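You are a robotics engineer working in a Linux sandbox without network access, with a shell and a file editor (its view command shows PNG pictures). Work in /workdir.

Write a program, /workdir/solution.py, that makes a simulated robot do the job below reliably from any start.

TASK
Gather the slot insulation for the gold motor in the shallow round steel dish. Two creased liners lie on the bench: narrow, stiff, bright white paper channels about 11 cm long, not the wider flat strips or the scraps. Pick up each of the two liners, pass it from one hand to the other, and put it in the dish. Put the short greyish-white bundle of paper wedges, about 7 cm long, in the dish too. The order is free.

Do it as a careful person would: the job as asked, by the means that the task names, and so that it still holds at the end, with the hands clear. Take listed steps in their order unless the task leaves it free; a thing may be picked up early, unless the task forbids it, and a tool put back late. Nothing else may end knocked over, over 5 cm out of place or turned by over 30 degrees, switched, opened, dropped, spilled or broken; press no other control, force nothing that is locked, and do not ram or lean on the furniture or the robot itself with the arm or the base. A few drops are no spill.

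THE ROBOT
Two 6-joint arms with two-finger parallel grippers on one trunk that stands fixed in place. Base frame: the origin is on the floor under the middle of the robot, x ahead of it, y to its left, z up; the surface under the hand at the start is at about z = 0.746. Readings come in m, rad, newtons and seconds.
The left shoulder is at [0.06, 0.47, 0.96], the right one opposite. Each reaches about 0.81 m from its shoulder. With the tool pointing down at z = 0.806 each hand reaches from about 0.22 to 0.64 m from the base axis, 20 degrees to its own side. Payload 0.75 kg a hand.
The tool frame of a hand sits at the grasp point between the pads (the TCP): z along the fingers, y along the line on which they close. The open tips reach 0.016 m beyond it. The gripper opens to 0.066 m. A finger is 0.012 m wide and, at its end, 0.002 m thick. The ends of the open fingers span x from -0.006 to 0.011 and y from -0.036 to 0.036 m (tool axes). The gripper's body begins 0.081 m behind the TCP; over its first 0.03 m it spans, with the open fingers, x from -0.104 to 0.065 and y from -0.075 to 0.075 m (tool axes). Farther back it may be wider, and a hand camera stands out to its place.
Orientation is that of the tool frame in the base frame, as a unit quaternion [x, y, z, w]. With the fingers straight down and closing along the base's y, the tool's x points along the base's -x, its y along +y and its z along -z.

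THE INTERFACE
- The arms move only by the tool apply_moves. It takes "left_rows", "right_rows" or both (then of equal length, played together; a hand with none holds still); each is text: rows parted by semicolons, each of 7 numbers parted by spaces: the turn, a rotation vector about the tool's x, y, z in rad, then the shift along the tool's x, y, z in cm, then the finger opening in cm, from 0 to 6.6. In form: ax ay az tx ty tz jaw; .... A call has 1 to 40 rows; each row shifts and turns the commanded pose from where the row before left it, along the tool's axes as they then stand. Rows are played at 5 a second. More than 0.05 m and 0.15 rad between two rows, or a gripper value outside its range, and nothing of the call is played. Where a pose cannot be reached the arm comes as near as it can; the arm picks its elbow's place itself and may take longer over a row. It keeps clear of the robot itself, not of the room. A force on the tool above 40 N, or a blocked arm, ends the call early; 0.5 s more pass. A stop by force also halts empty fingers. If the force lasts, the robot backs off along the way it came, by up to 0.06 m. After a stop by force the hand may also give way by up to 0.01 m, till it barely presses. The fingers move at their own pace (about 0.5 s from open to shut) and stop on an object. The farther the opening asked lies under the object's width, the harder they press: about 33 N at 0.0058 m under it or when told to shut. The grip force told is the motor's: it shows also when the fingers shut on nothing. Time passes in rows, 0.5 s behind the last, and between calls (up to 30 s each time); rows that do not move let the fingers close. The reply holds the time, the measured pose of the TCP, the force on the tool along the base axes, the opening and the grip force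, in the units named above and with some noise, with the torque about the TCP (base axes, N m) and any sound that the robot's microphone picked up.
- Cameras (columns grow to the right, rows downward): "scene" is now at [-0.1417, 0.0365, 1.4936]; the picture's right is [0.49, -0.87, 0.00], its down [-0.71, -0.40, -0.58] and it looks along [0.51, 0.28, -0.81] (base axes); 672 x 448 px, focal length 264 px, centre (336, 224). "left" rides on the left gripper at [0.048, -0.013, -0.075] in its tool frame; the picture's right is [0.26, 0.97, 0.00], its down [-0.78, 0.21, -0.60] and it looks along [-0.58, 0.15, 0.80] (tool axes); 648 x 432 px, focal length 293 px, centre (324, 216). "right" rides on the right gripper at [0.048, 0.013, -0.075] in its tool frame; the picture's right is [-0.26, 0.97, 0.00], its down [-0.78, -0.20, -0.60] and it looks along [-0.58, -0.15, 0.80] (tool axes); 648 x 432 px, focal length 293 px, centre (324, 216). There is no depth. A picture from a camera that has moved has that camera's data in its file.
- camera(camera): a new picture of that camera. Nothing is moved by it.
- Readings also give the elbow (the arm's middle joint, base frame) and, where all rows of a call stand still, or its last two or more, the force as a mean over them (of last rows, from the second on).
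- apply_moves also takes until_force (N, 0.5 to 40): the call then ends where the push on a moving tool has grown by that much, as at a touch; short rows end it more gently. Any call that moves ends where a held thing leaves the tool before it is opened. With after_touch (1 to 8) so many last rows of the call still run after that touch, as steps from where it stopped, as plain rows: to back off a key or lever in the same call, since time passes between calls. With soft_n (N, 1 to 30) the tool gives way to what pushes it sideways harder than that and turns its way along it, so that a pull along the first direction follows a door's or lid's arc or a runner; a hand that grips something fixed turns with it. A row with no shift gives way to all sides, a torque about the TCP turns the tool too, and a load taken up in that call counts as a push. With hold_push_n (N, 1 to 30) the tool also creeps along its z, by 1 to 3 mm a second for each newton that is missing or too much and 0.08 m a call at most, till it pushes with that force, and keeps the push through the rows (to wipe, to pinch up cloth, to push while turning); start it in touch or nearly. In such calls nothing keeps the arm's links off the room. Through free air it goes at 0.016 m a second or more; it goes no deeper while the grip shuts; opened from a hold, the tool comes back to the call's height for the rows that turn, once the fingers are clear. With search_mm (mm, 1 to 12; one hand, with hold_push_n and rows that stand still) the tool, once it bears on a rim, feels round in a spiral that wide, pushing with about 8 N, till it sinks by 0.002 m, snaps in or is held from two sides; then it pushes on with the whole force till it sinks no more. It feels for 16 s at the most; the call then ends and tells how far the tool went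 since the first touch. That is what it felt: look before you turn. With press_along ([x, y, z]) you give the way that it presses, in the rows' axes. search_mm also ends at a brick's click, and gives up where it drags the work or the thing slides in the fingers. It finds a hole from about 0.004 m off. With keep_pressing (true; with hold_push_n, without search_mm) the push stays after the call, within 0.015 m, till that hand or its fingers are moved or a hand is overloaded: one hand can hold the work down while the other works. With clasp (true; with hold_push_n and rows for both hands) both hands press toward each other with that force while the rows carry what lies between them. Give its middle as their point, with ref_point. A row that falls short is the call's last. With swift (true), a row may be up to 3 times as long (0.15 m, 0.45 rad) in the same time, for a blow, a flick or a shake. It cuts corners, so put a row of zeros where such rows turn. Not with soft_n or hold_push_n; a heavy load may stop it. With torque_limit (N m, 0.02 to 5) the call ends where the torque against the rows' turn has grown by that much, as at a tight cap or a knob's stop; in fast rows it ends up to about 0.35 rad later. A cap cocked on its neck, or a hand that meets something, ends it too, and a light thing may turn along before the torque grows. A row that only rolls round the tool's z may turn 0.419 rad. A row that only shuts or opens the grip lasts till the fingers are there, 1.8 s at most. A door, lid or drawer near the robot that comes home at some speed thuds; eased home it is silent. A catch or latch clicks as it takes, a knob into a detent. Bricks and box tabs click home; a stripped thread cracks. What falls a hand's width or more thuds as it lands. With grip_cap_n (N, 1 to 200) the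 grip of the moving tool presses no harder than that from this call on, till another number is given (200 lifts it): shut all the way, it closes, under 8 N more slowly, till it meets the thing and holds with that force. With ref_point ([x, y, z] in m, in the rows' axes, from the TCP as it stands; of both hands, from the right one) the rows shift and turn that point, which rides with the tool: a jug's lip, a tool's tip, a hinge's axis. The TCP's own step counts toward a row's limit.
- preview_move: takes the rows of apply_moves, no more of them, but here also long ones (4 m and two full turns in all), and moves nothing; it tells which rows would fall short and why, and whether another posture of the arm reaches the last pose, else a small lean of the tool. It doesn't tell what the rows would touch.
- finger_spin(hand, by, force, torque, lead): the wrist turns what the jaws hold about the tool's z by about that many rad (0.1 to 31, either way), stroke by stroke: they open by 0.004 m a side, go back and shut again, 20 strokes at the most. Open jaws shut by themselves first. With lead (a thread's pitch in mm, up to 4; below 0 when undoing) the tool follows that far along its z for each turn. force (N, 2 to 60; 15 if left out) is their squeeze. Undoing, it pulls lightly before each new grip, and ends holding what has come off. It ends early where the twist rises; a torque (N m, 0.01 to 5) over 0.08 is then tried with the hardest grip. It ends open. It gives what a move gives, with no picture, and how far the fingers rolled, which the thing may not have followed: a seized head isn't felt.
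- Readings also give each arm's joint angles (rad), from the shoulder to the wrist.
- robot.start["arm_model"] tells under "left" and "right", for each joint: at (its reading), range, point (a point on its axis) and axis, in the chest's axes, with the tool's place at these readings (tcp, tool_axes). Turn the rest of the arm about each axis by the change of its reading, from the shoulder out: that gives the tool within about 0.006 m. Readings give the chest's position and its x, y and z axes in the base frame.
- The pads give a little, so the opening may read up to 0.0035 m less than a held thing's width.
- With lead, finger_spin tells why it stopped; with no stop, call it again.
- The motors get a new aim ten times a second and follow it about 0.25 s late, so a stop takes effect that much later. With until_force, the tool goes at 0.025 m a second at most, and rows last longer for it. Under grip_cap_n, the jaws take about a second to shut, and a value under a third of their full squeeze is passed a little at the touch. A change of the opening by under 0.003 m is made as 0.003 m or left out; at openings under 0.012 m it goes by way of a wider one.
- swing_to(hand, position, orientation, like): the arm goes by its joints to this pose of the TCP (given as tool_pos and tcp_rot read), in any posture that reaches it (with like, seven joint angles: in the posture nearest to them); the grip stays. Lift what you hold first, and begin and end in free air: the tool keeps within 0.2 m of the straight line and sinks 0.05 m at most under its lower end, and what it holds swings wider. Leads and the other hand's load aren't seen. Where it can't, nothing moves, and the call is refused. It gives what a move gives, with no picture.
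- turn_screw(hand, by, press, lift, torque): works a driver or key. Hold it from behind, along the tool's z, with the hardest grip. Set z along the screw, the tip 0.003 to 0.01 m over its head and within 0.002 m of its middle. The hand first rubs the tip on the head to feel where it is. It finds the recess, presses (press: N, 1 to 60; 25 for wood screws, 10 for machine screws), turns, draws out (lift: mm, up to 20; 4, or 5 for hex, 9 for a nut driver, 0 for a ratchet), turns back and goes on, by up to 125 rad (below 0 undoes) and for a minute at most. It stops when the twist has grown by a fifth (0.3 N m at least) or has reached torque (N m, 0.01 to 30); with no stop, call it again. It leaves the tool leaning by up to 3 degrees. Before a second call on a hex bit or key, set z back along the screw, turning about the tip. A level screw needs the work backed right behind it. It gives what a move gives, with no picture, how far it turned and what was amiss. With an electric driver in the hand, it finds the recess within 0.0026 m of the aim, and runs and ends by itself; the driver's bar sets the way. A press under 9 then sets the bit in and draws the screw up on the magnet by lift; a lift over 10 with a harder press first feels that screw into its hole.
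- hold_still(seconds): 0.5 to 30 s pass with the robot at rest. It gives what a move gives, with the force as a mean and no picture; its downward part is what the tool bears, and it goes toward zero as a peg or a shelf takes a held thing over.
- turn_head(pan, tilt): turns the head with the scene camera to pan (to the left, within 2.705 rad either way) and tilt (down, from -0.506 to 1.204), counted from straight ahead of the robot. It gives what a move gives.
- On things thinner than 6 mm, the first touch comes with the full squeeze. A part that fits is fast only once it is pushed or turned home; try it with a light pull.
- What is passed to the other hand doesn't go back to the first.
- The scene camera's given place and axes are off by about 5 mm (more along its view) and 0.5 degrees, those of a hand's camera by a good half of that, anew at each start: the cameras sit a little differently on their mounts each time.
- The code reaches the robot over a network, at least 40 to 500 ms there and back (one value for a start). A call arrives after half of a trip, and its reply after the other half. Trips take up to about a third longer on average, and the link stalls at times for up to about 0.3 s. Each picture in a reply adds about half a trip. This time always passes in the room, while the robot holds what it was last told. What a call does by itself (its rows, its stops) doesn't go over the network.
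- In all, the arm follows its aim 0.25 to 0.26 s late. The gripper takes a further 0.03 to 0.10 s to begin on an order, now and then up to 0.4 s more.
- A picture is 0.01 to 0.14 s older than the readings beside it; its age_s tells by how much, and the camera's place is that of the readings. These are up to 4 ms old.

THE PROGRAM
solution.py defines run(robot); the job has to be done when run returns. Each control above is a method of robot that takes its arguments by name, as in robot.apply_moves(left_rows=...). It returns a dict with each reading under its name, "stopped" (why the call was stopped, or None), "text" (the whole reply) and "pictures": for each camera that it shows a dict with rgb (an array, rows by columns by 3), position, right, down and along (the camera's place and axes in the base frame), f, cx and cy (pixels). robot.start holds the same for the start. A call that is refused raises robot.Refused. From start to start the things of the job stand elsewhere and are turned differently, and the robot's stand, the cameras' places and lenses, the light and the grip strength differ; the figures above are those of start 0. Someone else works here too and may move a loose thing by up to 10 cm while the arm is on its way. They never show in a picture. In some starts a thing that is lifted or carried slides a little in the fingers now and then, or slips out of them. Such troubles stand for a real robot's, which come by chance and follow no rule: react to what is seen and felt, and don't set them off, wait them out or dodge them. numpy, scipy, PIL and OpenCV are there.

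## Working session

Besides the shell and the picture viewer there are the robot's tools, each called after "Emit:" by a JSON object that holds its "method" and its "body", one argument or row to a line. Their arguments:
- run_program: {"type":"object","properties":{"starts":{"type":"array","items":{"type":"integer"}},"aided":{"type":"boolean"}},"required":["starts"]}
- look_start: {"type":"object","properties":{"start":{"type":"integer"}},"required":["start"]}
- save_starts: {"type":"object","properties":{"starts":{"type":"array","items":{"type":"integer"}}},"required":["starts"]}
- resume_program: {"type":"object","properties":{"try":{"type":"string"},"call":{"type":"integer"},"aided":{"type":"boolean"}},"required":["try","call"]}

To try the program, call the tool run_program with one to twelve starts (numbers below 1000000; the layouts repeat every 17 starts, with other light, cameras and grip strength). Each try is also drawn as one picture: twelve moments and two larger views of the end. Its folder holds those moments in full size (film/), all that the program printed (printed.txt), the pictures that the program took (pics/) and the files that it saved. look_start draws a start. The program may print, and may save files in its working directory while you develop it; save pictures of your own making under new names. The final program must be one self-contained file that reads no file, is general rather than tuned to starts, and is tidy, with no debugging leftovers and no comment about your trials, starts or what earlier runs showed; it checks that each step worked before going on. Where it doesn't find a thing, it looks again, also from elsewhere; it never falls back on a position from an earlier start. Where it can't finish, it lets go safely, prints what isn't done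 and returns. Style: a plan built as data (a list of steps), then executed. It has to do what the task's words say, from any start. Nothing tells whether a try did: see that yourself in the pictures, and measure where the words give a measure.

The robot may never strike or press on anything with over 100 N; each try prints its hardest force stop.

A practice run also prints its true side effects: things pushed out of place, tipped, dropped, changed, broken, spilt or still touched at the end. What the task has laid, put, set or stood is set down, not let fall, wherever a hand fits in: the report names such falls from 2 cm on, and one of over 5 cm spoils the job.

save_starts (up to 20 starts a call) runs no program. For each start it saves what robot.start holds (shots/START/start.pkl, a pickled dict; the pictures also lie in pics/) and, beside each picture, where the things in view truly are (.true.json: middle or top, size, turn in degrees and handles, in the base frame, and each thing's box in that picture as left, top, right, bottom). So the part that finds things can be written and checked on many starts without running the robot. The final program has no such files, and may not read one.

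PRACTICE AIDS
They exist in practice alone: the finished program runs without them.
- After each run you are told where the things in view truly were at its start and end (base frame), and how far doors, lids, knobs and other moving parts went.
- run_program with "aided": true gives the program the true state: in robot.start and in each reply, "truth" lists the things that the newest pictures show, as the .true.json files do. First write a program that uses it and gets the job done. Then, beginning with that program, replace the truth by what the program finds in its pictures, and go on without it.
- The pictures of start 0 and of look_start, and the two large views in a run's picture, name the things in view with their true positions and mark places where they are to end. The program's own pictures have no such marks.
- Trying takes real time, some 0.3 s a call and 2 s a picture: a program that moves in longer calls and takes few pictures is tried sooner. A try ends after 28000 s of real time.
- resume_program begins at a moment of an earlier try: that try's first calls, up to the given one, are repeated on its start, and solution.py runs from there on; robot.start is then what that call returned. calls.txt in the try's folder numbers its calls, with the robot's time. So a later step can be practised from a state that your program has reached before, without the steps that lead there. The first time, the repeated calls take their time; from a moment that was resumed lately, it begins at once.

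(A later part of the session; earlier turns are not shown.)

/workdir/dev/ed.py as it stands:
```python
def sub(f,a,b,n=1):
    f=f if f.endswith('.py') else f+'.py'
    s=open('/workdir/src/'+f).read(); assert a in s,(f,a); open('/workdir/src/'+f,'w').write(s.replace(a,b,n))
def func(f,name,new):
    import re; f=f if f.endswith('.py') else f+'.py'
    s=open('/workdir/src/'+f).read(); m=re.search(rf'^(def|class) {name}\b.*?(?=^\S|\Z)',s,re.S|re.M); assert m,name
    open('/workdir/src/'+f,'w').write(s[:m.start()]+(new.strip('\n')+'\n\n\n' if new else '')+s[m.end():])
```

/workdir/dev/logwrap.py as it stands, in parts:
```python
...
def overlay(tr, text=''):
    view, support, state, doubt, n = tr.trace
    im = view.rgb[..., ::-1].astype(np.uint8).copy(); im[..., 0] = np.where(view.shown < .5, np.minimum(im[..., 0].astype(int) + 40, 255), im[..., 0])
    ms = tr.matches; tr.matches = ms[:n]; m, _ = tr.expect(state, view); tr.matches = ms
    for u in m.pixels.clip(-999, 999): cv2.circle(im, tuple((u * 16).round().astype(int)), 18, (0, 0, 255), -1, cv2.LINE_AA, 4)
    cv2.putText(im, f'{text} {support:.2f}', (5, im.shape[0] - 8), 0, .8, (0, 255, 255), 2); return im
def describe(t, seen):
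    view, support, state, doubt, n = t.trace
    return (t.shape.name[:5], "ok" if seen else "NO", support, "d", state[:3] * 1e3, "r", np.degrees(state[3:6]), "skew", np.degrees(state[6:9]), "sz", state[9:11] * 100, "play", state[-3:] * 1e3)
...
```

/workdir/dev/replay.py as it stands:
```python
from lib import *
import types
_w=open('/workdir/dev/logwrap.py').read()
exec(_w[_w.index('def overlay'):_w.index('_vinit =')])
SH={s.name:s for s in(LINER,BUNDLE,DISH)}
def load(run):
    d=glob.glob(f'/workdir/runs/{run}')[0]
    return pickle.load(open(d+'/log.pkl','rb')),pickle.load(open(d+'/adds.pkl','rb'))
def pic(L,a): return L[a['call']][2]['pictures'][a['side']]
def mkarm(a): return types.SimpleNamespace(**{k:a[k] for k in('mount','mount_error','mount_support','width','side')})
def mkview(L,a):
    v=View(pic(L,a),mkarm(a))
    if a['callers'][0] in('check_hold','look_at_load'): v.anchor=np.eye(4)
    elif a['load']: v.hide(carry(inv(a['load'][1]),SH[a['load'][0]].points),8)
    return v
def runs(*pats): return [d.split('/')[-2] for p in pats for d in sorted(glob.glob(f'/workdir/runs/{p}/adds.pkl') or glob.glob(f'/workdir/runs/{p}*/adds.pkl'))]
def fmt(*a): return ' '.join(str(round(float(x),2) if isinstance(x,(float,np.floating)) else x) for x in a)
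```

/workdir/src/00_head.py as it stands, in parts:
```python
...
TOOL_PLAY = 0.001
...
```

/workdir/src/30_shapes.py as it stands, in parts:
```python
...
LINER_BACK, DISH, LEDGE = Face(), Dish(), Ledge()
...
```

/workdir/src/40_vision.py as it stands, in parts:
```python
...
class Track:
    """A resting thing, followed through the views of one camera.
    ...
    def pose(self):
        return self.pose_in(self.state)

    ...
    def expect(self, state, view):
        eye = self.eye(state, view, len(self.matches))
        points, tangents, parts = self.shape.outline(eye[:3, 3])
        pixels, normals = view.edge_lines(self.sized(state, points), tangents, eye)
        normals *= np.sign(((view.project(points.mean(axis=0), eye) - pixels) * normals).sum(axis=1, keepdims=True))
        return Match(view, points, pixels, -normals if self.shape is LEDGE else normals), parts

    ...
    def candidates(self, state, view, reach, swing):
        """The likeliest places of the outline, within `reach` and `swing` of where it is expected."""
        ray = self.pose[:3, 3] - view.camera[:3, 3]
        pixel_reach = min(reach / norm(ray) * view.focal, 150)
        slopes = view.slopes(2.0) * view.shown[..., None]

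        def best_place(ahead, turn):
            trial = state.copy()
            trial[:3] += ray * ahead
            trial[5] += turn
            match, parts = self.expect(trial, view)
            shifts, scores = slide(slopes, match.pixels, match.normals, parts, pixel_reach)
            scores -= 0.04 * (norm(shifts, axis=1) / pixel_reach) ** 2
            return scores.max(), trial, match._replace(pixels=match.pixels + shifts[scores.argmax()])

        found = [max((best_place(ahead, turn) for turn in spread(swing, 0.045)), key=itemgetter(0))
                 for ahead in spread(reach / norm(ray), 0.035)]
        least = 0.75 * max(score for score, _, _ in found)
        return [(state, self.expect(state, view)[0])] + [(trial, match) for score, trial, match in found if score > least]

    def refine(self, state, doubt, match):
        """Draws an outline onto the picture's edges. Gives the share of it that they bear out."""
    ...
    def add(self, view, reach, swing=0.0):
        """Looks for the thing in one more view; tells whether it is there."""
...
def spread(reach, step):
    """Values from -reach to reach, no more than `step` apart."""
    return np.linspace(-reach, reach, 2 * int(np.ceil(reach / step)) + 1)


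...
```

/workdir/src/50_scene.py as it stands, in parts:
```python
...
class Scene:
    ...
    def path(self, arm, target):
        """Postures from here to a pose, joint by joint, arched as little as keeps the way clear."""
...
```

View /workdir/pics/v.png

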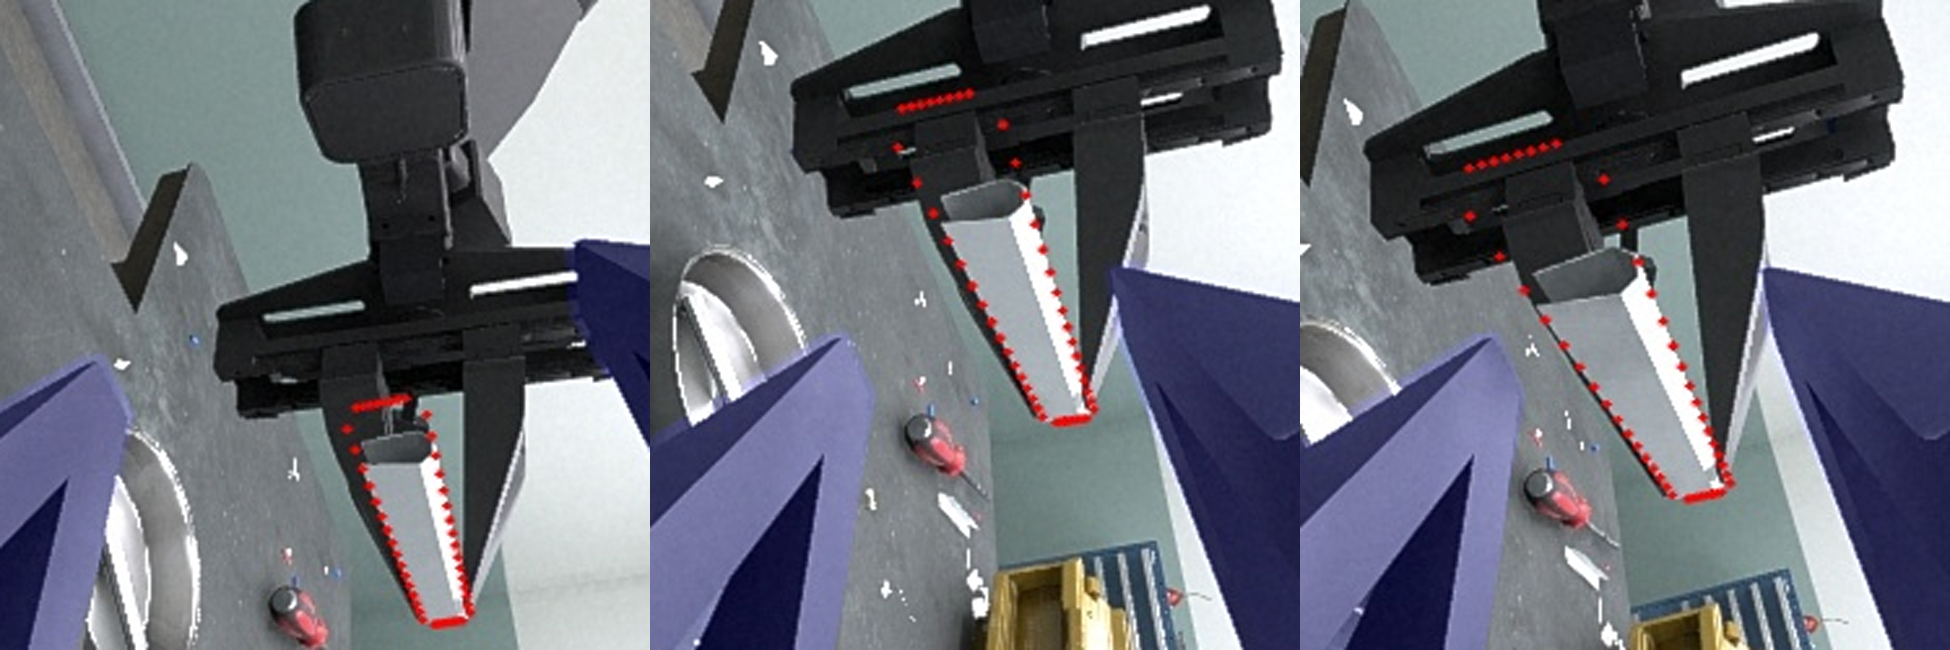

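```bash
cd /workdir/dev; cat t_take2.py; cat lib.py; cat puterr.py; cat > t_m.py <<'E'
from replay import *
L,A=load('037_start4012')
a=A[15]
t=Track(LINER_BACK,a['guess'],a['doubt'][:3],a['doubt'][3:6])
v=mkview(L,a)
state,doubt=np.r_[t.state,0,0,0],np.r_[t.doubt,[TOOL_PLAY]*3]
ims=[]
for trial,m in t.candidates(state,v,.055,.2):
    s,st,k=t.refine(trial,doubt,m)
    t.trace=(v,s,st,doubt,0)
    print(trial[:3]*1e3,fmt(*describe(t,1)))
    ims.append(cv2.resize(overlay(t)[150:300,280:400],None,fx=2.5,fy=2.5))
ims+=[ims[0]*0]*(-len(ims)%6)
cv2.imwrite('/workdir/pics/v.png',np.vstack([np.hstack(ims[i:i+6]) for i in range(0,len(ims),6)]))
E
python t_m.py
```

```text
from replay import *
import os
F='/tmp/takes.pkl'
if not os.path.exists(F):
  D=[]
  for r in runs('009','010','016','017'):
    L,A=load(r)
    if 'truth' not in L[0][2]: continue
    for i,a in enumerate(A):
        if (a['callers'][:2]==['check_hold','put_in_dish'] or a['callers']==['look_at_load','home_in','put_in_dish']) and a['shape']=='liner':
            b=A[i+2];u=b['state'];v=mkview(L,b);tool=v.anchor@pose(u[-3:],u[6:9]);Ds=shifted(b['guess']@pose(turn=u[3:6]),u[:3])
            T=L[b['call']][2]['truth'];d=np.array(next(t for t in T if 'dish' in t['name'])['centre'])-[0,0,.0075]
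            c=np.array(max((t['centre'] for t in T if 'creased' in t['name']),key=lambda c:c[2]))
            tk=[x for x in A if x['track']==A[i-2]['track']]
            if tk[0]['callers'][1]!='hand_over': continue
            s=a['side'];j=next(j for j in range(tk[-1]['call'],a['call']) if L[j][1].get('grip_cap_n'))
            R=L[j][2];closed=pose(R[s+'_tool_pos'],Rotation.from_quat(R[s+'_tcp_rot']).as_rotvec())
            D.append(dict(name=f'{r[9:]}#{i+1}',true=carry(inv(tool),Ds[:3,3]+c-d),tk=tk,hold=a,closed=closed,L={x['call']:(0,0,dict(pictures={s:pic(L,x)})) for x in tk+[a]}))
  pickle.dump(D,open(F,'wb'))
D=pickle.load(open(F,'rb'))
def evaluate(show=False,hold=((0.008, 0.0003, 0.003), (0.04, 0.08, 0.02))):
    E=[];S=[]
    for d in D:
        t=Track(LINER_BACK,d['tk'][0]['guess'],(.02,)*3,(.07,)*3);sup=[]
        for x in d['tk']: t.add(mkview(d['L'],x),*((.012,.04) if t.matches else (.055,.2)));sup.append(t.support)
        th=Thing(LINER);take_hold(types.SimpleNamespace(holds=lambda s:True,side='',width=0,link=types.SimpleNamespace(readings={'_grip_force':0})),th,inv(t.pose)@d['closed']@t.skew)
        h=Track(LINER_BACK,inv(th.grip),*hold,skew_doubt=.003);h.add(mkview(d['L'],d['hold']),.012)
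        e=[Q[:3,:3].T@(Q[:3,3]-d['true'])*1e3 for Q in(inv(th.grip),h.pose)];E.append(e);S.append(sup+[h.support])
        if show: print(d['name'],e[0][::2],e[1][::2],np.array(S[-1])*10,t.state[10:11]*100,end=' | ' if len(E)%2 else '\n')
    print('mean',np.mean(E,0).ravel(),'std',np.std(E,0).ravel(),'max',np.abs(E).max(0).ravel(),'support',np.mean(S,0)*100,np.min(S,0)*100)
if __name__=='__main__': evaluate(True)
import glob,pickle,json,sys,time
exec(''.join(open(f).read() for f in sorted(glob.glob('/workdir/src/*.py'))))
np.set_printoptions(precision=1,suppress=True,linewidth=200)
class FakeRobot:
    Refused=RuntimeError
    def __init__(s,start): s.start=start
def tile(ims,f,cols=3,sc=.66):
    ims=[cv2.resize(i,(int(648*sc),int(432*sc)),interpolation=cv2.INTER_AREA) for i in ims]; ims+=[ims[0]*0]*(-len(ims)%cols)
    cv2.imwrite(f,np.vstack([np.hstack(ims[i:i+cols]) for i in range(0,len(ims),cols)]))
def note(*a): pass
from replay import *
E=[]
for r in runs(*sys.argv[1:]):
    L,A=load(r)
    for i,a in enumerate(A):
        if a['callers'][:2]==['check_hold','put_in_dish'] and a['shape']=='liner':
            s=a['state'];P=shifted(a['guess']@pose(turn=s[3:6]),s[:3]);b=A[i+2];u=b['state']
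            v=mkview(L,b);tool=v.anchor@pose(u[-3:],u[6:9]);D=shifted(b['guess']@pose(turn=u[3:6]),u[:3])
            T=L[b['call']][2]['truth'];d=np.array(next(t for t in T if 'dish' in t['name'])['centre'])-[0,0,.0075]
            c=np.array(max((t['centre'] for t in T if 'creased' in t['name']),key=lambda c:c[2]))
            e=[(tool@Q)[:3,:3].T@((tool@Q)[:3,3]-D[:3,3]-(c-d))*1e3 for Q in(a['guess'],P)];E.append(e)
            print(r[4:],i+1,f"{a['support']:.2f}",e[0],e[1],round(s[10]*100,1),end=' | ' if len(E)%2 else '\n')
print('\nmean',np.mean(E,0).ravel(),'std',np.std(E,0).ravel())
[0. 0. 0.] liner ok 0.34 d [ 1.2  4.1 -2.3] r [-0.2  0.8  1.2] skew [-0.2 -0.5 -0.7] sz [-0. -0.] play [ 0.  0. -0.]
[-37.3 -40.3   3.7] liner ok 0.75 d [ -0.2 -24.6  -0.9] r [-0.6  1.6  1.9] skew [-0.1 -0.2 -1. ] sz [0.  2.1] play [0.  0.  0.1]
[-33.1 -35.8   3.3] liner ok 0.74 d [  9.1 -14.5   3.6] r [-0.4  0.2  5.4] skew [-0.7  0.4 -2.6] sz [ 0.  -0.5] play [ 0. -0.  0.]
[-29.  -31.3   2.9] liner ok 0.72 d [-18.7 -30.4  -0.8] r [-1.7 -1.6  1. ] skew [ 0.6  1.1 -0.8] sz [0.  1.5] play [-0.   0.   0.1]
[-24.8 -26.9   2.5] liner ok 0.73 d [-18.8 -30.6  -0.8] r [-1.7 -1.6  0.9] skew [ 0.7  1.1 -0.8] sz [0.  1.2] play [-0.   0.   0.1]
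[-20.7 -22.4   2.1] liner ok 0.55 d [-1.7 -1.1 -6.3] r [-1.3 -1.2  1.3] skew [ 0.2  0.6 -1. ] sz [0.  0.1] play [-0.  0.  0.]
[-16.6 -17.9   1.7] liner ok 0.71 d [ 0.2 -7.3 -5.6] r [-3.1 -5.4  0.9] skew [ 1.2  2.9 -1.1] sz [ 0.1 -7.5] play [0. 0. 0.]
[-12.4 -13.4   1.2] liner ok 0.73 d [  0.8 -23.6  -1. ] r [0.5 1.6 1.8] skew [-0.6 -0.2 -0.8] sz [-0.   2.4] play [0.  0.  0.1]
[-8.3 -9.   0.8] liner ok 0.66 d [ -7.8 -26.3  -0.9] r [-0.9  0.1  1.6] skew [ 0.1  0.4 -0.9] sz [0.  1.9] play [-0.   0.   0.1]
[-4.1 -4.5  0.4] liner ok 0.71 d [ -6.4 -26.6  -0.7] r [-1.4  0.6  1.7] skew [ 0.4  0.2 -1.1] sz [0.  1.9] play [-0.   0.   0.1]
[0. 0. 0.] liner ok 0.65 d [13.2 -1.8 -6.6] r [-2.1 -3.7  0.4] skew [ 0.8  2.2 -0.8] sz [ 0.  -6.5] play [0. 0. 0.]
[ 4.1  4.5 -0.4] liner ok 0.67 d [27.   1.7 -6.5] r [-2.1 -1.1  1.1] skew [ 0.6  1.1 -1.1] sz [ 0.  -5.7] play [ 0.1  0.  -0. ]
[ 8.3  9.  -0.8] liner ok 0.64 d [21.6 -2.  -4.7] r [-1.8 -1.1  2.2] skew [ 0.4  1.1 -1.5] sz [ 0.  -4.4] play [ 0.1  0.  -0. ]
[12.4 13.4 -1.2] liner ok 0.74 d [  9.  -14.7   3.5] r [-0.6  0.3  5.4] skew [-0.6  0.4 -2.6] sz [ 0.  -0.5] play [ 0. -0.  0.]
[16.6 17.9 -1.7] liner ok 0.74 d [  9.4 -14.    3.5] r [-0.9  0.1  5.4] skew [-0.5  0.5 -2.7] sz [ 0.  -0.8] play [ 0. -0.  0.]
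[20.7 22.4 -2.1] liner ok 0.74 d [  9.5 -14.    3.5] r [-0.9  0.1  5.4] skew [-0.5  0.5 -2.7] sz [ 0.  -0.7] play [ 0. -0.  0.]
[24.8 26.9 -2.5] liner ok 0.56 d [36.7 19.   6.5] r [ 1.  -0.6  5.6] skew [-1.4  0.7 -2.4] sz [-0.  -8.6] play [ 0.1 -0.  -0.1]
[29.  31.3 -2.9] liner ok 0.58 d [36.8 19.1  6.5] r [ 1.1 -0.5  5.6] skew [-1.4  0.6 -2.4] sz [-0.  -8.6] play [ 0.1 -0.  -0.1]
[33.1 35.8 -3.3] liner ok 0.65 d [31.4 12.2  5.6] r [-0.4 -0.8  2.3] skew [-0.1  0.8 -1.1] sz [ 0.  -7.2] play [ 0.1 -0.  -0. ]
[37.3 40.3 -3.7] liner ok 0.58 d [37.  19.4  6.6] r [ 1.1 -0.5  5.7] skew [-1.4  0.6 -2.4] sz [-0.  -8.7] play [ 0.1 -0.  -0.1]
```

View /workdir/pics/v.png

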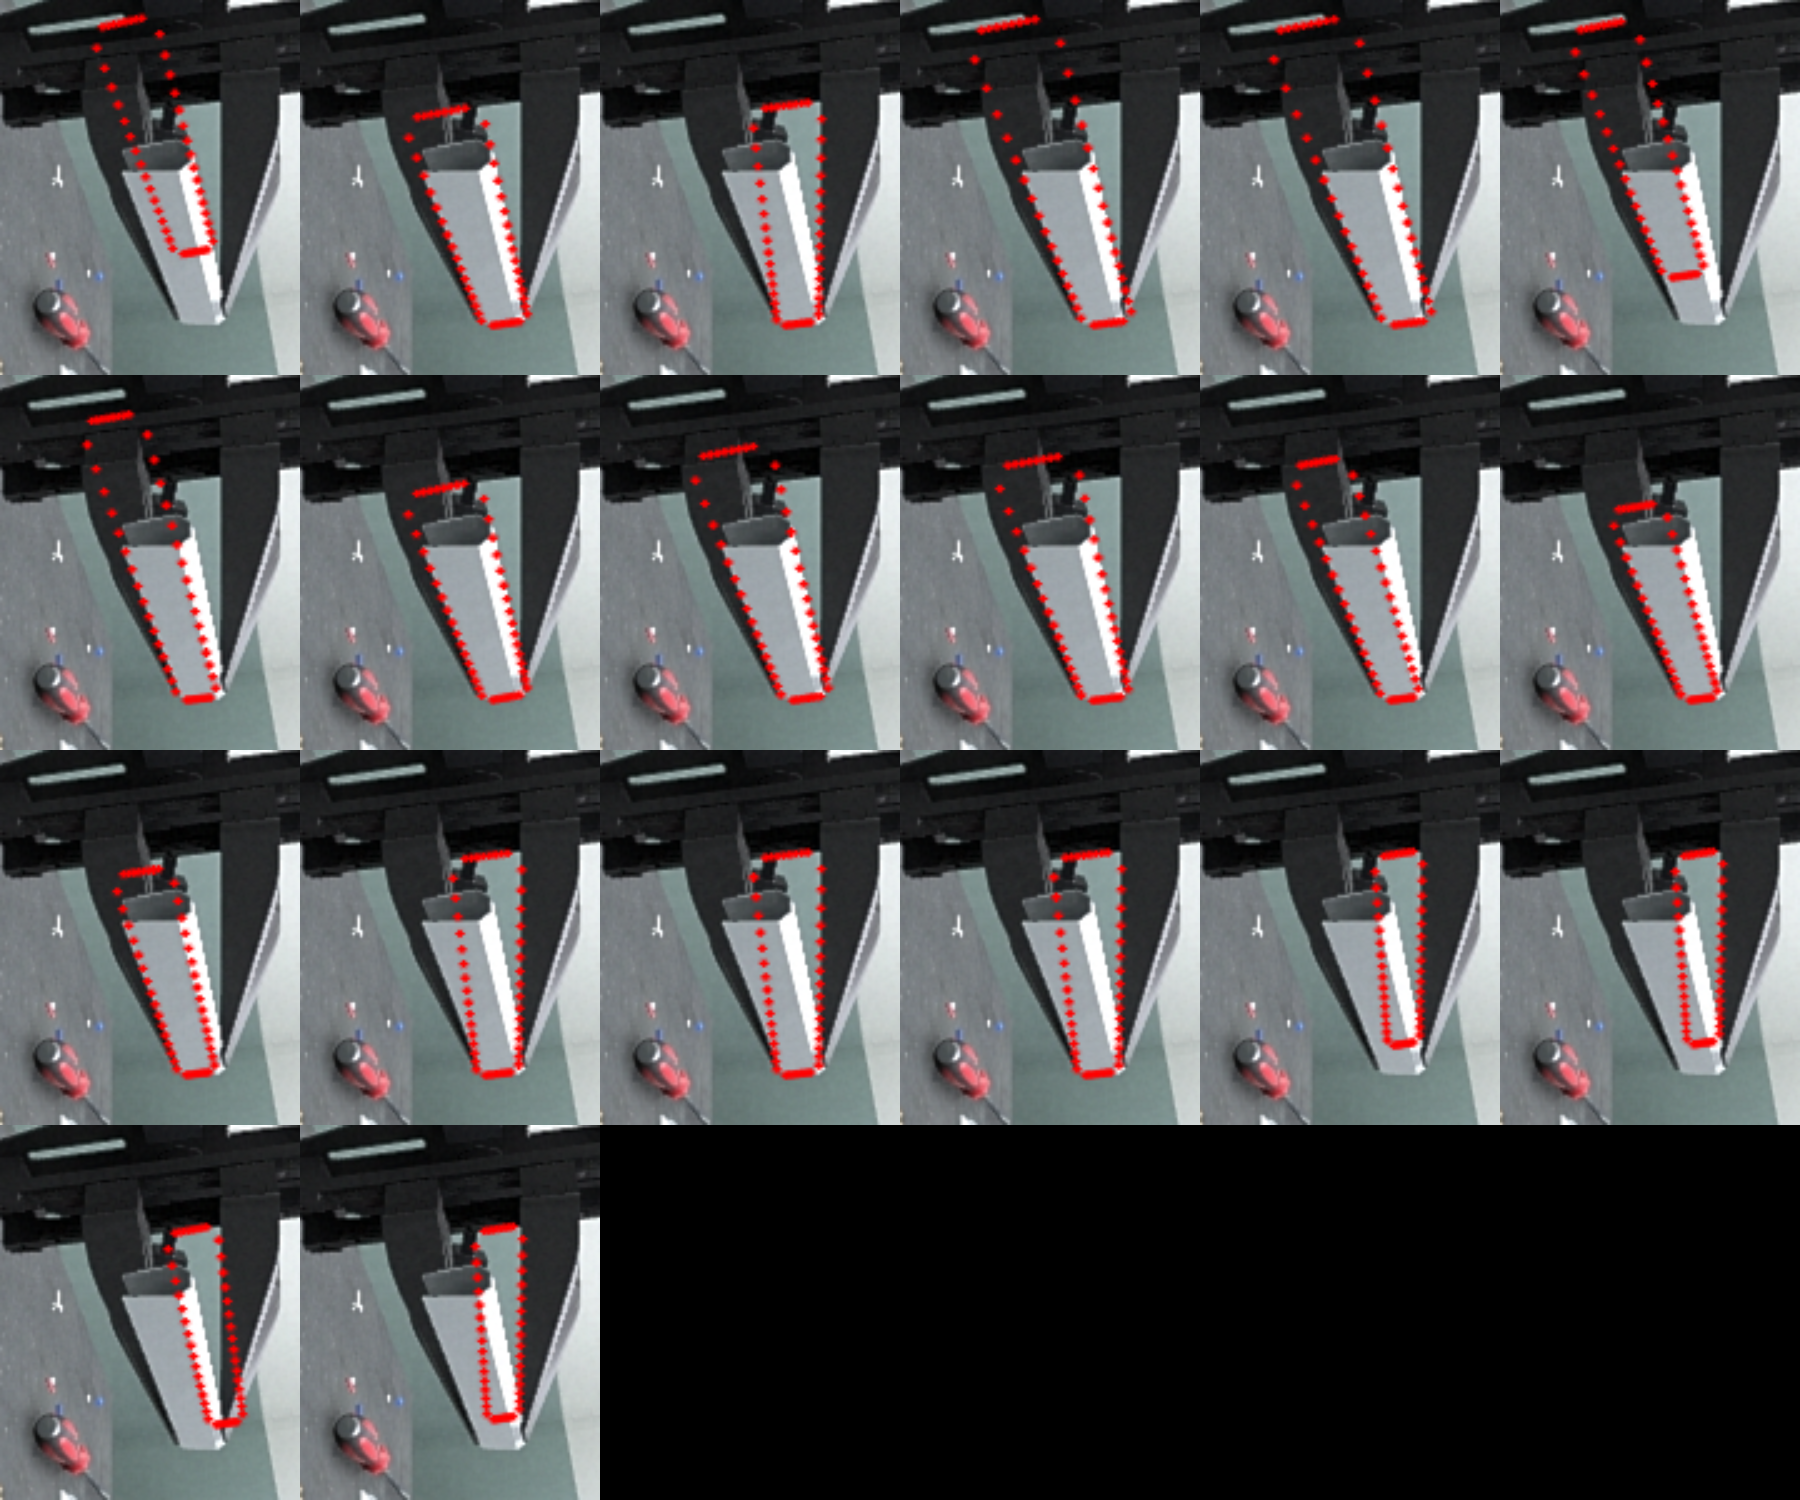

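```bash
cd /workdir/dev; cat > t_m.py <<'E'
from replay import *
L,A=load('037_start4012')
ims=[]
for p in (-.3,-.2,-.1,.1,.2,.3):
    a=A[15]
    t=Track(LINER_BACK,a['guess']@pose(turn=(0,p,0)),a['doubt'][:3],a['doubt'][3:6])
    for k in (15,16,17):
        ok=t.add(mkview(L,A[k]),*A[k]['args'][0]); print(p,fmt(*describe(t,ok)))
        ims.append(cv2.resize(overlay(t)[80:300,240:420],None,fx=1.7,fy=1.7))
cv2.imwrite('/workdir/pics/v.png',np.hstack([np.vstack(ims[i:i+3]) for i in range(0,len(ims),3)]))
E
python t_m.py
```

```text
-0.3 liner ok 0.75 d [ 13.9   4.2 -10.2] r [-2.8  0.6 -0.9] skew [ 1.2 -0.1  0.1] sz [ 0. -4.] play [ 0.  0. -0.]
-0.3 liner ok 0.76 d [11.2 -4.2 -9.6] r [-3.3  1.2 -1.8] skew [ 3.3 -1.9 -1.3] sz [ 0.  -6.9] play [ 0.1 -0.2  0.3]
-0.3 liner ok 0.72 d [12.   1.  -8.1] r [-2.2  1.5 -2.6] skew [ 1.9 -0.4 -1.7] sz [ 0.1 -5.1] play [ 0.1  0.  -0.9]
-0.2 liner ok 0.74 d [-14.1 -22.1  -1.9] r [0.7 1.4 0.4] skew [-0.4 -0.5 -0.1] sz [-0.   5.7] play [-0.   0.   0.1]
-0.2 liner ok 0.55 d [-14.4 -27.4  -0.2] r [ 0.3  0.3 -1.5] skew [ 1.1 -2.6 -2.5] sz [0.  4.7] play [ 0.6 -0.5  0.5]
-0.2 liner ok 0.57 d [-13.1 -19.9  -1. ] r [-0.5  1.7 -1.8] skew [ 1.3  0.6 -2.5] sz [0.  7.9] play [-0.7  0.2 -0.7]
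-0.1 liner ok 0.75 d [ 3.1 -1.9 -8.5] r [-3.5 -4.5 -0.8] skew [ 1.6  2.4 -0.3] sz [ 0.  -7.3] play [0. 0. 0.]
-0.1 liner ok 0.77 d [ 4.8 -6.  -8. ] r [-3.3 -5.9 -1.9] skew [ 2.9  0.6 -1.6] sz [ 0.1 -9.6] play [ 0.6 -0.3  0.4]
-0.1 liner ok 0.71 d [ 8.8 -0.3 -7.5] r [-2.3 -7.6 -2.6] skew [ 1.9  0.8 -1.8] sz [ 0.1 -7.4] play [ 0.7 -0.1 -1. ]
0.1 liner ok 0.93 d [24.6 -0.4 -5.5] r [-3.4 -3.1  1.5] skew [ 1.1  2.2 -1.6] sz [ 0.  -7.1] play [ 0.1  0.  -0. ]
0.1 liner ok 0.91 d [24.6 -4.  -5.3] r [-4.4 -4.   1.3] skew [ 1.8  1.2 -2.1] sz [ 0.1 -9.1] play [ 0.4 -0.1  0.3]
0.1 liner ok 0.93 d [22.6 -6.7 -5. ] r [-5.5 -3.9  1.3] skew [ 2.   0.9 -2.3] sz [  0.1 -10.5] play [-0.1 -0.1  0.1]
0.2 liner ok 0.99 d [27.2  1.4 -5.1] r [-3.9 -5.3  1.6] skew [ 1.2  3.3 -1.9] sz [ 0.  -7.9] play [ 0.1  0.  -0. ]
0.2 liner ok 0.99 d [25.8 -4.5 -4.4] r [-6.4 -6.4  1.4] skew [ 1.7  1.9 -2.3] sz [  0.  -10.2] play [ 0.3 -0.   0.4]
0.2 liner ok 0.99 d [27.2 -4.9 -4.8] r [-7.2 -7.2  1.5] skew [ 1.8  1.3 -2.2] sz [  0.  -10.5] play [ 0.2 -0.2  0.1]
0.3 liner ok 0.96 d [  5.4 -18.1  -0.4] r [-3.5 -6.9  2.1] skew [ 0.8  4.1 -2. ] sz [ 0.  -2.2] play [0. 0. 0.]
0.3 liner ok 0.92 d [ 12.3 -16.2   0.8] r [-3.9 -9.   1.1] skew [ 0.6  2.6 -2.9] sz [0.  2.7] play [ 1.2 -0.4  0.5]
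0.3 liner ok 0.91 d [ 15.6 -15.1   0.5] r [ -4.8 -10.3   1. ] skew [ 0.6  1.7 -2.8] sz [0.  4.3] play [ 0.5 -0.1 -0.1]
```

View /workdir/pics/v.png

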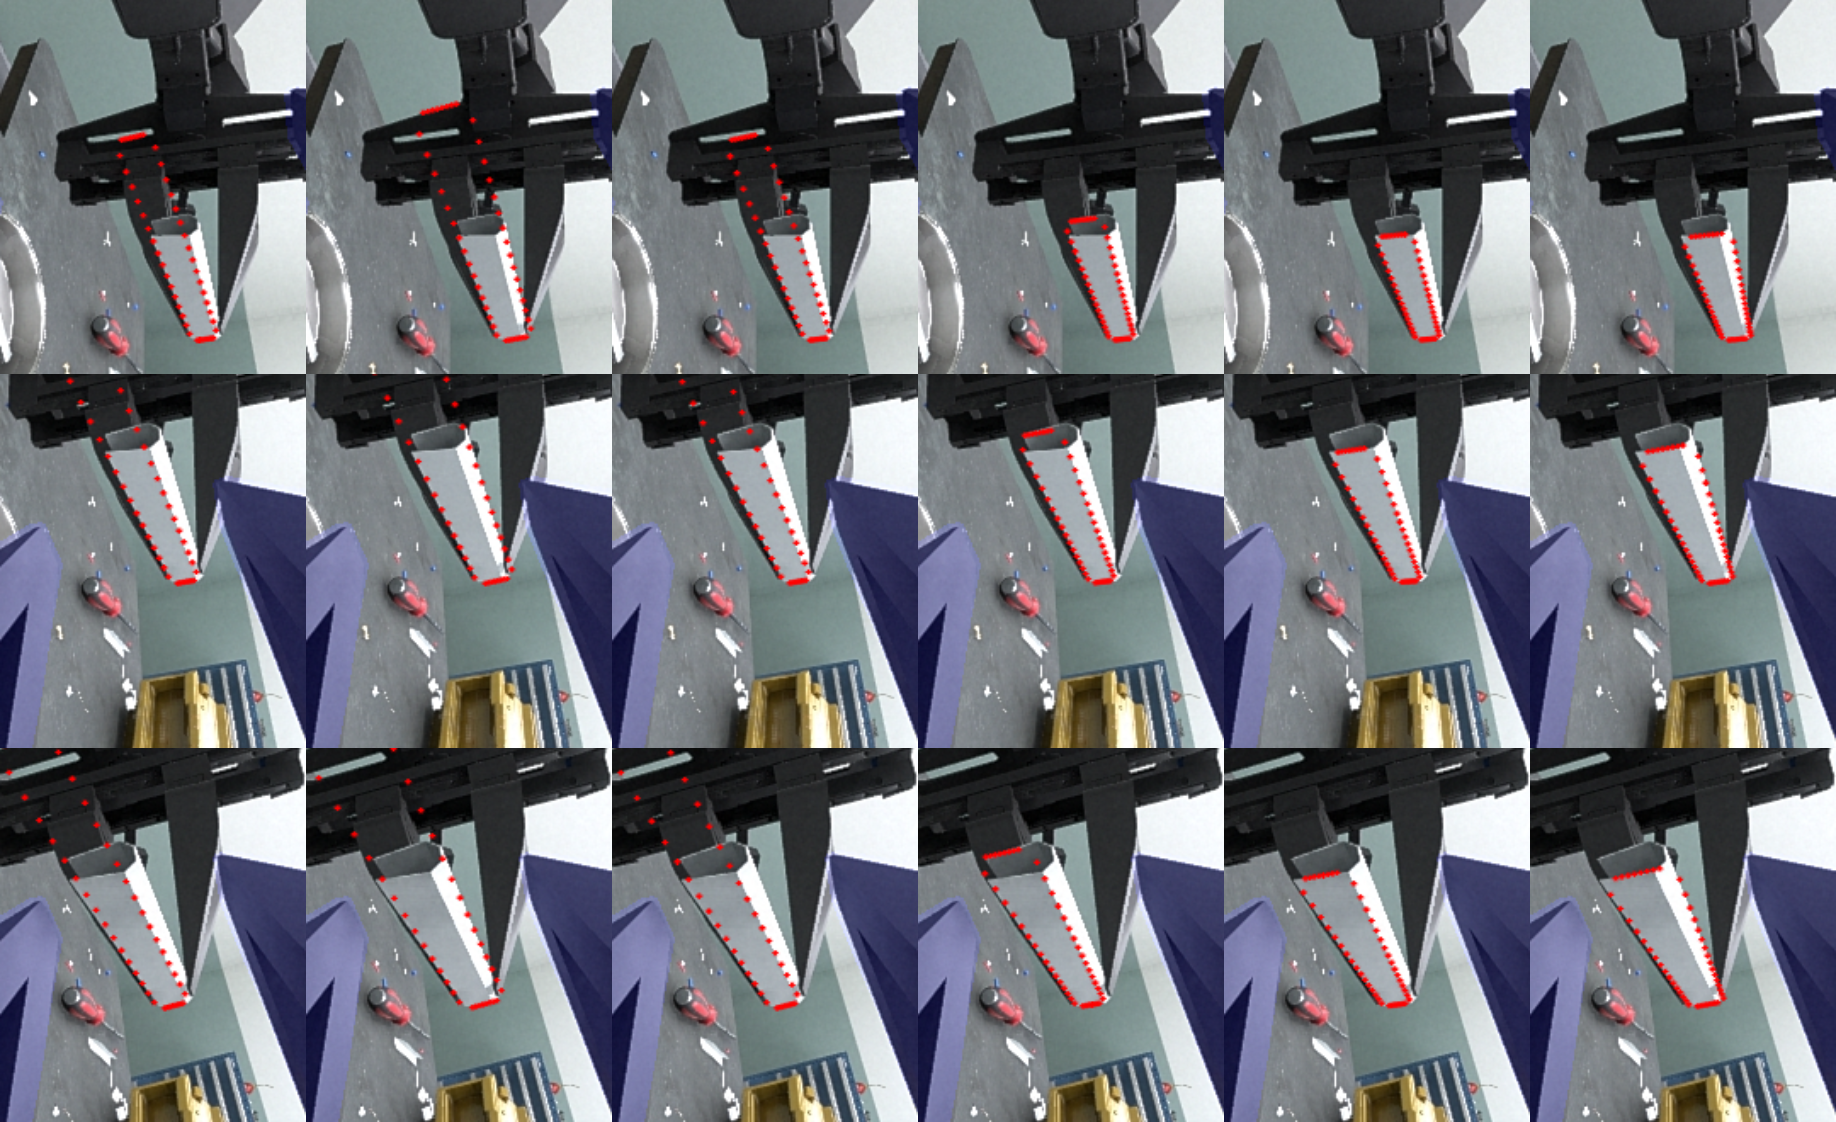

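```bash
cd /workdir && python - <<'E'
import sys; sys.path.insert(0,'dev')
from ed import *
sub('40_vision','''        """The likeliest places of the outline, within `reach` and `swing` of where it is expected."""
''','''        """The likeliest places of the outline, within `reach` and `swing` of where it is expected.

        A liner in mid-air may also nod, which changes how long it looks.
        """
''')
sub('40_vision','''        def best_place(ahead, turn):
            trial = state.copy()
            trial[:3] += ray * ahead
            trial[5] += turn
''','''        def best_place(ahead, nod, turn):
            trial = state.copy()
            trial[:6] += *ray * ahead, 0, nod, turn
''')
sub('40_vision','''        found = [max((best_place(ahead, turn) for turn in spread(swing, 0.045)), key=itemgetter(0))
                 for ahead in spread(reach / norm(ray), 0.035)]
        least = 0.75 * max(score for score, _, _ in found)
        return [(state, self.expect(state, view)[0])] + [(trial, match) for score, trial, match in found if score > least]
''','''        nods = spread(swing * (self.shape is LINER_BACK), 0.07)
        found = [max((best_place(ahead, nod, turn) for turn in spread(swing, 0.045)), key=itemgetter(0))
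                 for ahead in spread(reach / norm(ray), 0.035 if len(nods) == 1 else 0.07) for nod in nods]
        found.sort(key=itemgetter(0), reverse=True)
        likeliest = [(trial, match) for score, trial, match in found[:20] if score > 0.75 * found[0][0]]
        return [(state, self.expect(state, view)[0])] + likeliest
''')
E
cd dev; cat > t_hand.py <<'E'
from replay import *
import os
from multiprocessing import Pool
F='/tmp/hands.pkl'
if not os.path.exists(F):
  D=[]
  for r in runs('018*','020*','027*','028*','03[0-57]*'):
    L,A=load(r)
    for i,a in enumerate(A):
        if 'hand_over' in a['callers'] and a['track']==i:
            tk=[x for x in A if x['track']==i]
            if len(tk)<3 or len(A)<i+5 or A[i+4]['callers'][0]!='look_at_load': continue
            h=A[i+4];s=a['side'];j=next(j for j in range(tk[-1]['call'],h['call']) if L[j][1].get('grip_cap_n'))
            R=L[j][2];closed=pose(R[s+'_tool_pos'],Rotation.from_quat(R[s+'_tcp_rot']).as_rotvec())
            D.append(dict(name=f'{r[:3]}_{r[9:]}#{i+1}',tk=tk,hold=h,closed=closed,L={x['call']:(0,0,dict(pictures={s:pic(L,x)})) for x in tk+[h]}))
  pickle.dump(D,open(F,'wb'))
D=pickle.load(open(F,'rb'))
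def one(d):
    t0=time.process_time()
    t=Track(LINER_BACK,d['tk'][0]['guess'],(.02,)*3,(.07,)*3);sup=[]
    for x in d['tk']: t.add(mkview(d['L'],x),*((.012,.04) if t.matches else (.055,.2)));sup.append(t.support)
    old=d['tk'][-1]['state']
    return d['name'],(t.state[:3]-old[:3])*1e3,np.array([x['support'] for x in d['tk']]),np.array(sup),t.state[10]*100,np.degrees(t.state[4]),time.process_time()-t0
if __name__=='__main__':
    R=Pool(2).map(one,D)
    pickle.dump(R,open('/tmp/hand_res.pkl','wb'))
    for n,e,o,s,g,p,t in R:
        if norm(e)>3 or s.min()<.78: print(n,e,o*100,s*100,round(g,1),round(p,1))
    print(len(R),'old',np.mean([r[2] for r in R],0)*100,'new',np.mean([r[3] for r in R],0)*100,'time',np.mean([r[6] for r in R]))
    print(np.histogram([r[4] for r in R],np.arange(-16,17,2)))
E
time python t_hand.py
```

```text
018_85#5 [ 3.3 -0.3  0.2] [95.1 93.9 96. ] [94.9 96.2 96.8] -9.3 -0.2
018_85#16 [ 6.1  2.3 -0. ] [91.3 93.1 85.3] [99.1 99.3 93.2] -7.5 1.6
020_10009#13 [ 9.6  4.3 -1.5] [89.1 94.9 79.8] [95.7 98.1 81.6] -7.5 1.6
020_1003#16 [ 3.5 -0.1  0.4] [88.3 96.4 86.3] [99.6 99.6 90.4] -9.4 1.9
020_500001#5 [-7.8 -5.6  1.7] [96.2 95.3 95.6] [94.3 90.9 81.3] 10.1 4.3
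020_500001#16 [16.3 10.3 -1.9] [87.4 69.4 71.7] [89.7 83.7 84.4] -5.1 -4.1
027_10009#13 [12.2  9.6 -2.2] [93.1 93.5 83.4] [95.4 97.4 88.2] -8.3 1.4
027_214#5 [-1.8 -2.4  0.8] [99.3 95.5 80. ] [99.3 95.7 84.3] -7.3 2.1
027_214#20 [ 1.6  1.8 -2.4] [98.8 98.  84.6] [99.1 99.  90.3] -7.2 0.9
027_272#13 [ 1.8 -1.7 -2.1] [94.7 92.7 85. ] [95.  70.  80.6] -8.7 -3.4
028_10009#13 [ 3.4 -1.   0.7] [94.1 92.7 73. ] [98.2 95.9 80.3] -6.6 1.7
028_204#16 [-3.5 -1.9  2. ] [99.4 99.8 88.3] [98.9 96.5 80.6] 8.9 2.0
028_211#5 [ 1.6 -1.7 -2.1] [98.  94.2 87.8] [99.9 96.1 99.1] -7.4 1.2
028_213#16 [ 5.7  4.2 -1.5] [92.  83.2 73.4] [95.2 93.8 91.8] -8.1 -2.0
028_215#5 [ -3.6 -28.5  -6.9] [75.1 95.3 93.6] [67.8 40.1 46.5] 2.0 3.6
028_215#16 [ 0.  0. -0.] [77.5 96.4 91.3] [77.6 96.5 90.7] -8.7 -0.3
031_10009#13 [5.2 0.9 0.2] [93.2 92.2 73.9] [99.7 97.1 81.9] -9.1 1.9
033_3004#16 [ 2.5 -1.2  1.2] [87.6 92.7 82.3] [92.6 96.6 87. ] -4.1 5.7
034_10009#13 [4.8 0.5 0. ] [93.3 89.4 74.8] [99.8 95.7 86. ] -8.6 2.1
034_3005#5 [ 0.8 -2.1 -0.4] [89.9 68.9 80.2] [90.4 69.7 80.4] -7.9 3.9
035_10009#13 [ 7.5  2.8 -0.9] [92.1 93.4 80.6] [99.7 99.8 90.4] -8.7 2.3
035_4004#5 [-2.9 -4.4  1.8] [93.8 98.7 80.3] [93.8 98.7 91.5] -8.7 2.3
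035_4004#16 [ 0. -0.  0.] [89.5 79.1 74.2] [90.  79.2 75.7] -6.7 0.3
035_4005#16 [-0.1 -0.1  0. ] [95.2 86.1 74.6] [95.2 86.  74.7] -8.2 2.4
035_4006#16 [ 0.1 -0.1 -0.7] [78.1 97.9 93.4] [77.9 98.  93.7] 12.2 -0.3
037_4001#5 [-0.5  0.7  0.3] [94.6 90.4 77.7] [94.6 90.5 77.8] -6.1 5.0
037_4010#16 [3.  0.  0.3] [91.  86.6 79.6] [91.  92.5 80.8] -2.8 -0.2
037_4012#16 [36.6 26.3 -6.4] [74.7 81.1 81.1] [98.9 99.2 98.6] -9.0 2.8
037_4013#20 [ 0. -0. -0.] [93.2 91.3 79.6] [93.3 91.5 78. ] -5.0 8.1
037_4014#5 [-4.1 -0.1 -0.9] [88.9 90.4 81.9] [89.2 92.3 80.1] -4.8 -0.3
037_4018#5 [-0.5  3.6  2. ] [96.7 89.3 84.3] [96.8 89.3 88.5] -6.7 6.0
109 old [94.4 92.5 86.5] new [95.3 92.8 87.7] time 4.798550553440368
(array([ 0,  0,  3, 24, 53, 14,  8,  0,  1,  0,  0,  0,  1,  1,  2,  2]), array([-16, -14, -12, -10,  -8,  -6,  -4,  -2,   0,   2,   4,   6,   8,  10,  12,  14,  16]))
real	4m36.488s
user	8m43.806s
sys	0m2.956s
```

```bash
cd /workdir/dev; cat > t_hv.py <<'E'
from t_hand import *
ims=[]
for nm in sys.argv[1:]:
    d=next(d for d in D if d['name']==nm)
    t=Track(LINER_BACK,d['tk'][0]['guess'],(.02,)*3,(.07,)*3)
    for x in d['tk']:
        ok=t.add(mkview(d['L'],x),*((.012,.04) if t.matches else (.055,.2)));print(nm,fmt(*describe(t,ok)))
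        ims.append(overlay(t,nm)[0:330,170:480])
cv2.imwrite('/workdir/pics/v.png',np.hstack([np.vstack(ims[i:i+3]) for i in range(0,len(ims),3)]))
E
python t_hv.py '028_215#5' '028_215#16' '035_4006#16' '020_500001#5' '027_272#13' '034_3005#5' | cut -c1-150
```

```text
028_215#5 liner ok 0.68 d [ -9.1 -40.   21. ] r [-0.2  3.6  0.4] skew [ 0.6 -1.5  0.2] sz [0. 2.] play [-0.  -0.1  0.1]
028_215#5 liner NO 0.4 d [ -0.2 -21.9  22.8] r [-0.7  6.5 -1. ] skew [ 3.8  0.4 -2.8] sz [0.  8.3] play [-0.7 -0.3 -0.4]
028_215#5 liner NO 0.46 d [  9.1 -15.7  21.6] r [-1.1  9.8 -0.4] skew [ 3.2  0.7 -1.2] sz [0. 8.] play [-0.4  0.  -0.4]
028_215#16 liner ok 0.78 d [ 7.9 -3.8 29.6] r [-0.4 -0.1  2.6] skew [ 0.4  0.3 -0.8] sz [-0.  -0.6] play [ 0.  -0.1  0. ]
028_215#16 liner ok 0.96 d [  0.7 -12.2  28.8] r [ 1.3 -0.9  2. ] skew [ 0.2  2.7 -2.2] sz [ 0.  -9.4] play [-0.7  0.1  0.1]
028_215#16 liner ok 0.91 d [  0.1 -11.   26.8] r [ 3.4 -0.3  3.1] skew [ 1.4  3.8 -1.6] sz [-0.1 -8.7] play [-0.3  0.9  0.5]
035_4006#16 liner ok 0.78 d [ -5.3 -24.7  27.5] r [-0.9  1.3  3. ] skew [ 0.7 -0.6 -1.1] sz [0.  1.5] play [-0.  -0.1  0.1]
035_4006#16 liner ok 0.98 d [ -4.8 -15.2  31. ] r [-0.6 -0.9  1.2] skew [ 1.4  0.1 -3.7] sz [-0.  8.] play [-0.1 -0.6  0. ]
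035_4006#16 liner ok 0.94 d [ -6.  -10.9  30.7] r [-0.2 -0.3  2. ] skew [ 1.6  2.  -3.3] sz [-0.1 12.2] play [-0.4  0.2 -0.2]
020_500001#5 liner ok 0.94 d [-24.5 -17.1 -19.3] r [0.2 2.6 0.7] skew [-0.7 -1.5 -0.8] sz [-0.   5.7] play [-0.1  0.   0. ]
020_500001#5 liner ok 0.91 d [-22.5  -5.5 -21. ] r [-0.   4.3 -0.3] skew [-0.5  1.8 -1.2] sz [ 0.  11.5] play [-0.8  0.3 -0.7]
020_500001#5 liner ok 0.81 d [-23.   -6.9 -19.9] r [-1.   4.3 -0.6] skew [-1.1  1.5 -1.5] sz [ 0.1 10.1] play [ 0.3 -0.4 -0.1]
027_272#13 liner ok 0.95 d [-22.4  -3.6  -0.8] r [ 2.2 -2.3  4. ] skew [-1.6  0.6 -1.6] sz [ 0.1 -6.6] play [-0.1 -0.  -0. ]
027_272#13 liner ok 0.7 d [-21.8   0.1  -0.1] r [ 2.9 -1.9  4.7] skew [-2.2 -0.3 -0.6] sz [ 0. -8.] play [0.7 0.4 0.3]
027_272#13 liner ok 0.81 d [-19.9   1.6  -0.5] r [ 3.5 -3.4  4.5] skew [-2.7 -2.1 -0.6] sz [ 0.  -8.7] play [ 0.4 -0.1  0.1]
034_3005#5 liner ok 0.9 d [-29.1   2.4   3.3] r [-0.8 -3.9 -2.4] skew [0.5 1.3 1.1] sz [ 0.  -5.6] play [-0.1  0.  -0. ]
034_3005#5 liner ok 0.7 d [-29.4   3.9   5.3] r [-1.5 -3.1  0.9] skew [-0.4  0.8  4.4] sz [ 0.1 -7.7] play [-0.2  1.5 -0.4]
034_3005#5 liner ok 0.8 d [-37.    2.2   4.9] r [-2.3  3.9  2. ] skew [-0.9  7.1  5.6] sz [ 0.3 -7.9] play [-1.9 -0.3 -1.2]
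```

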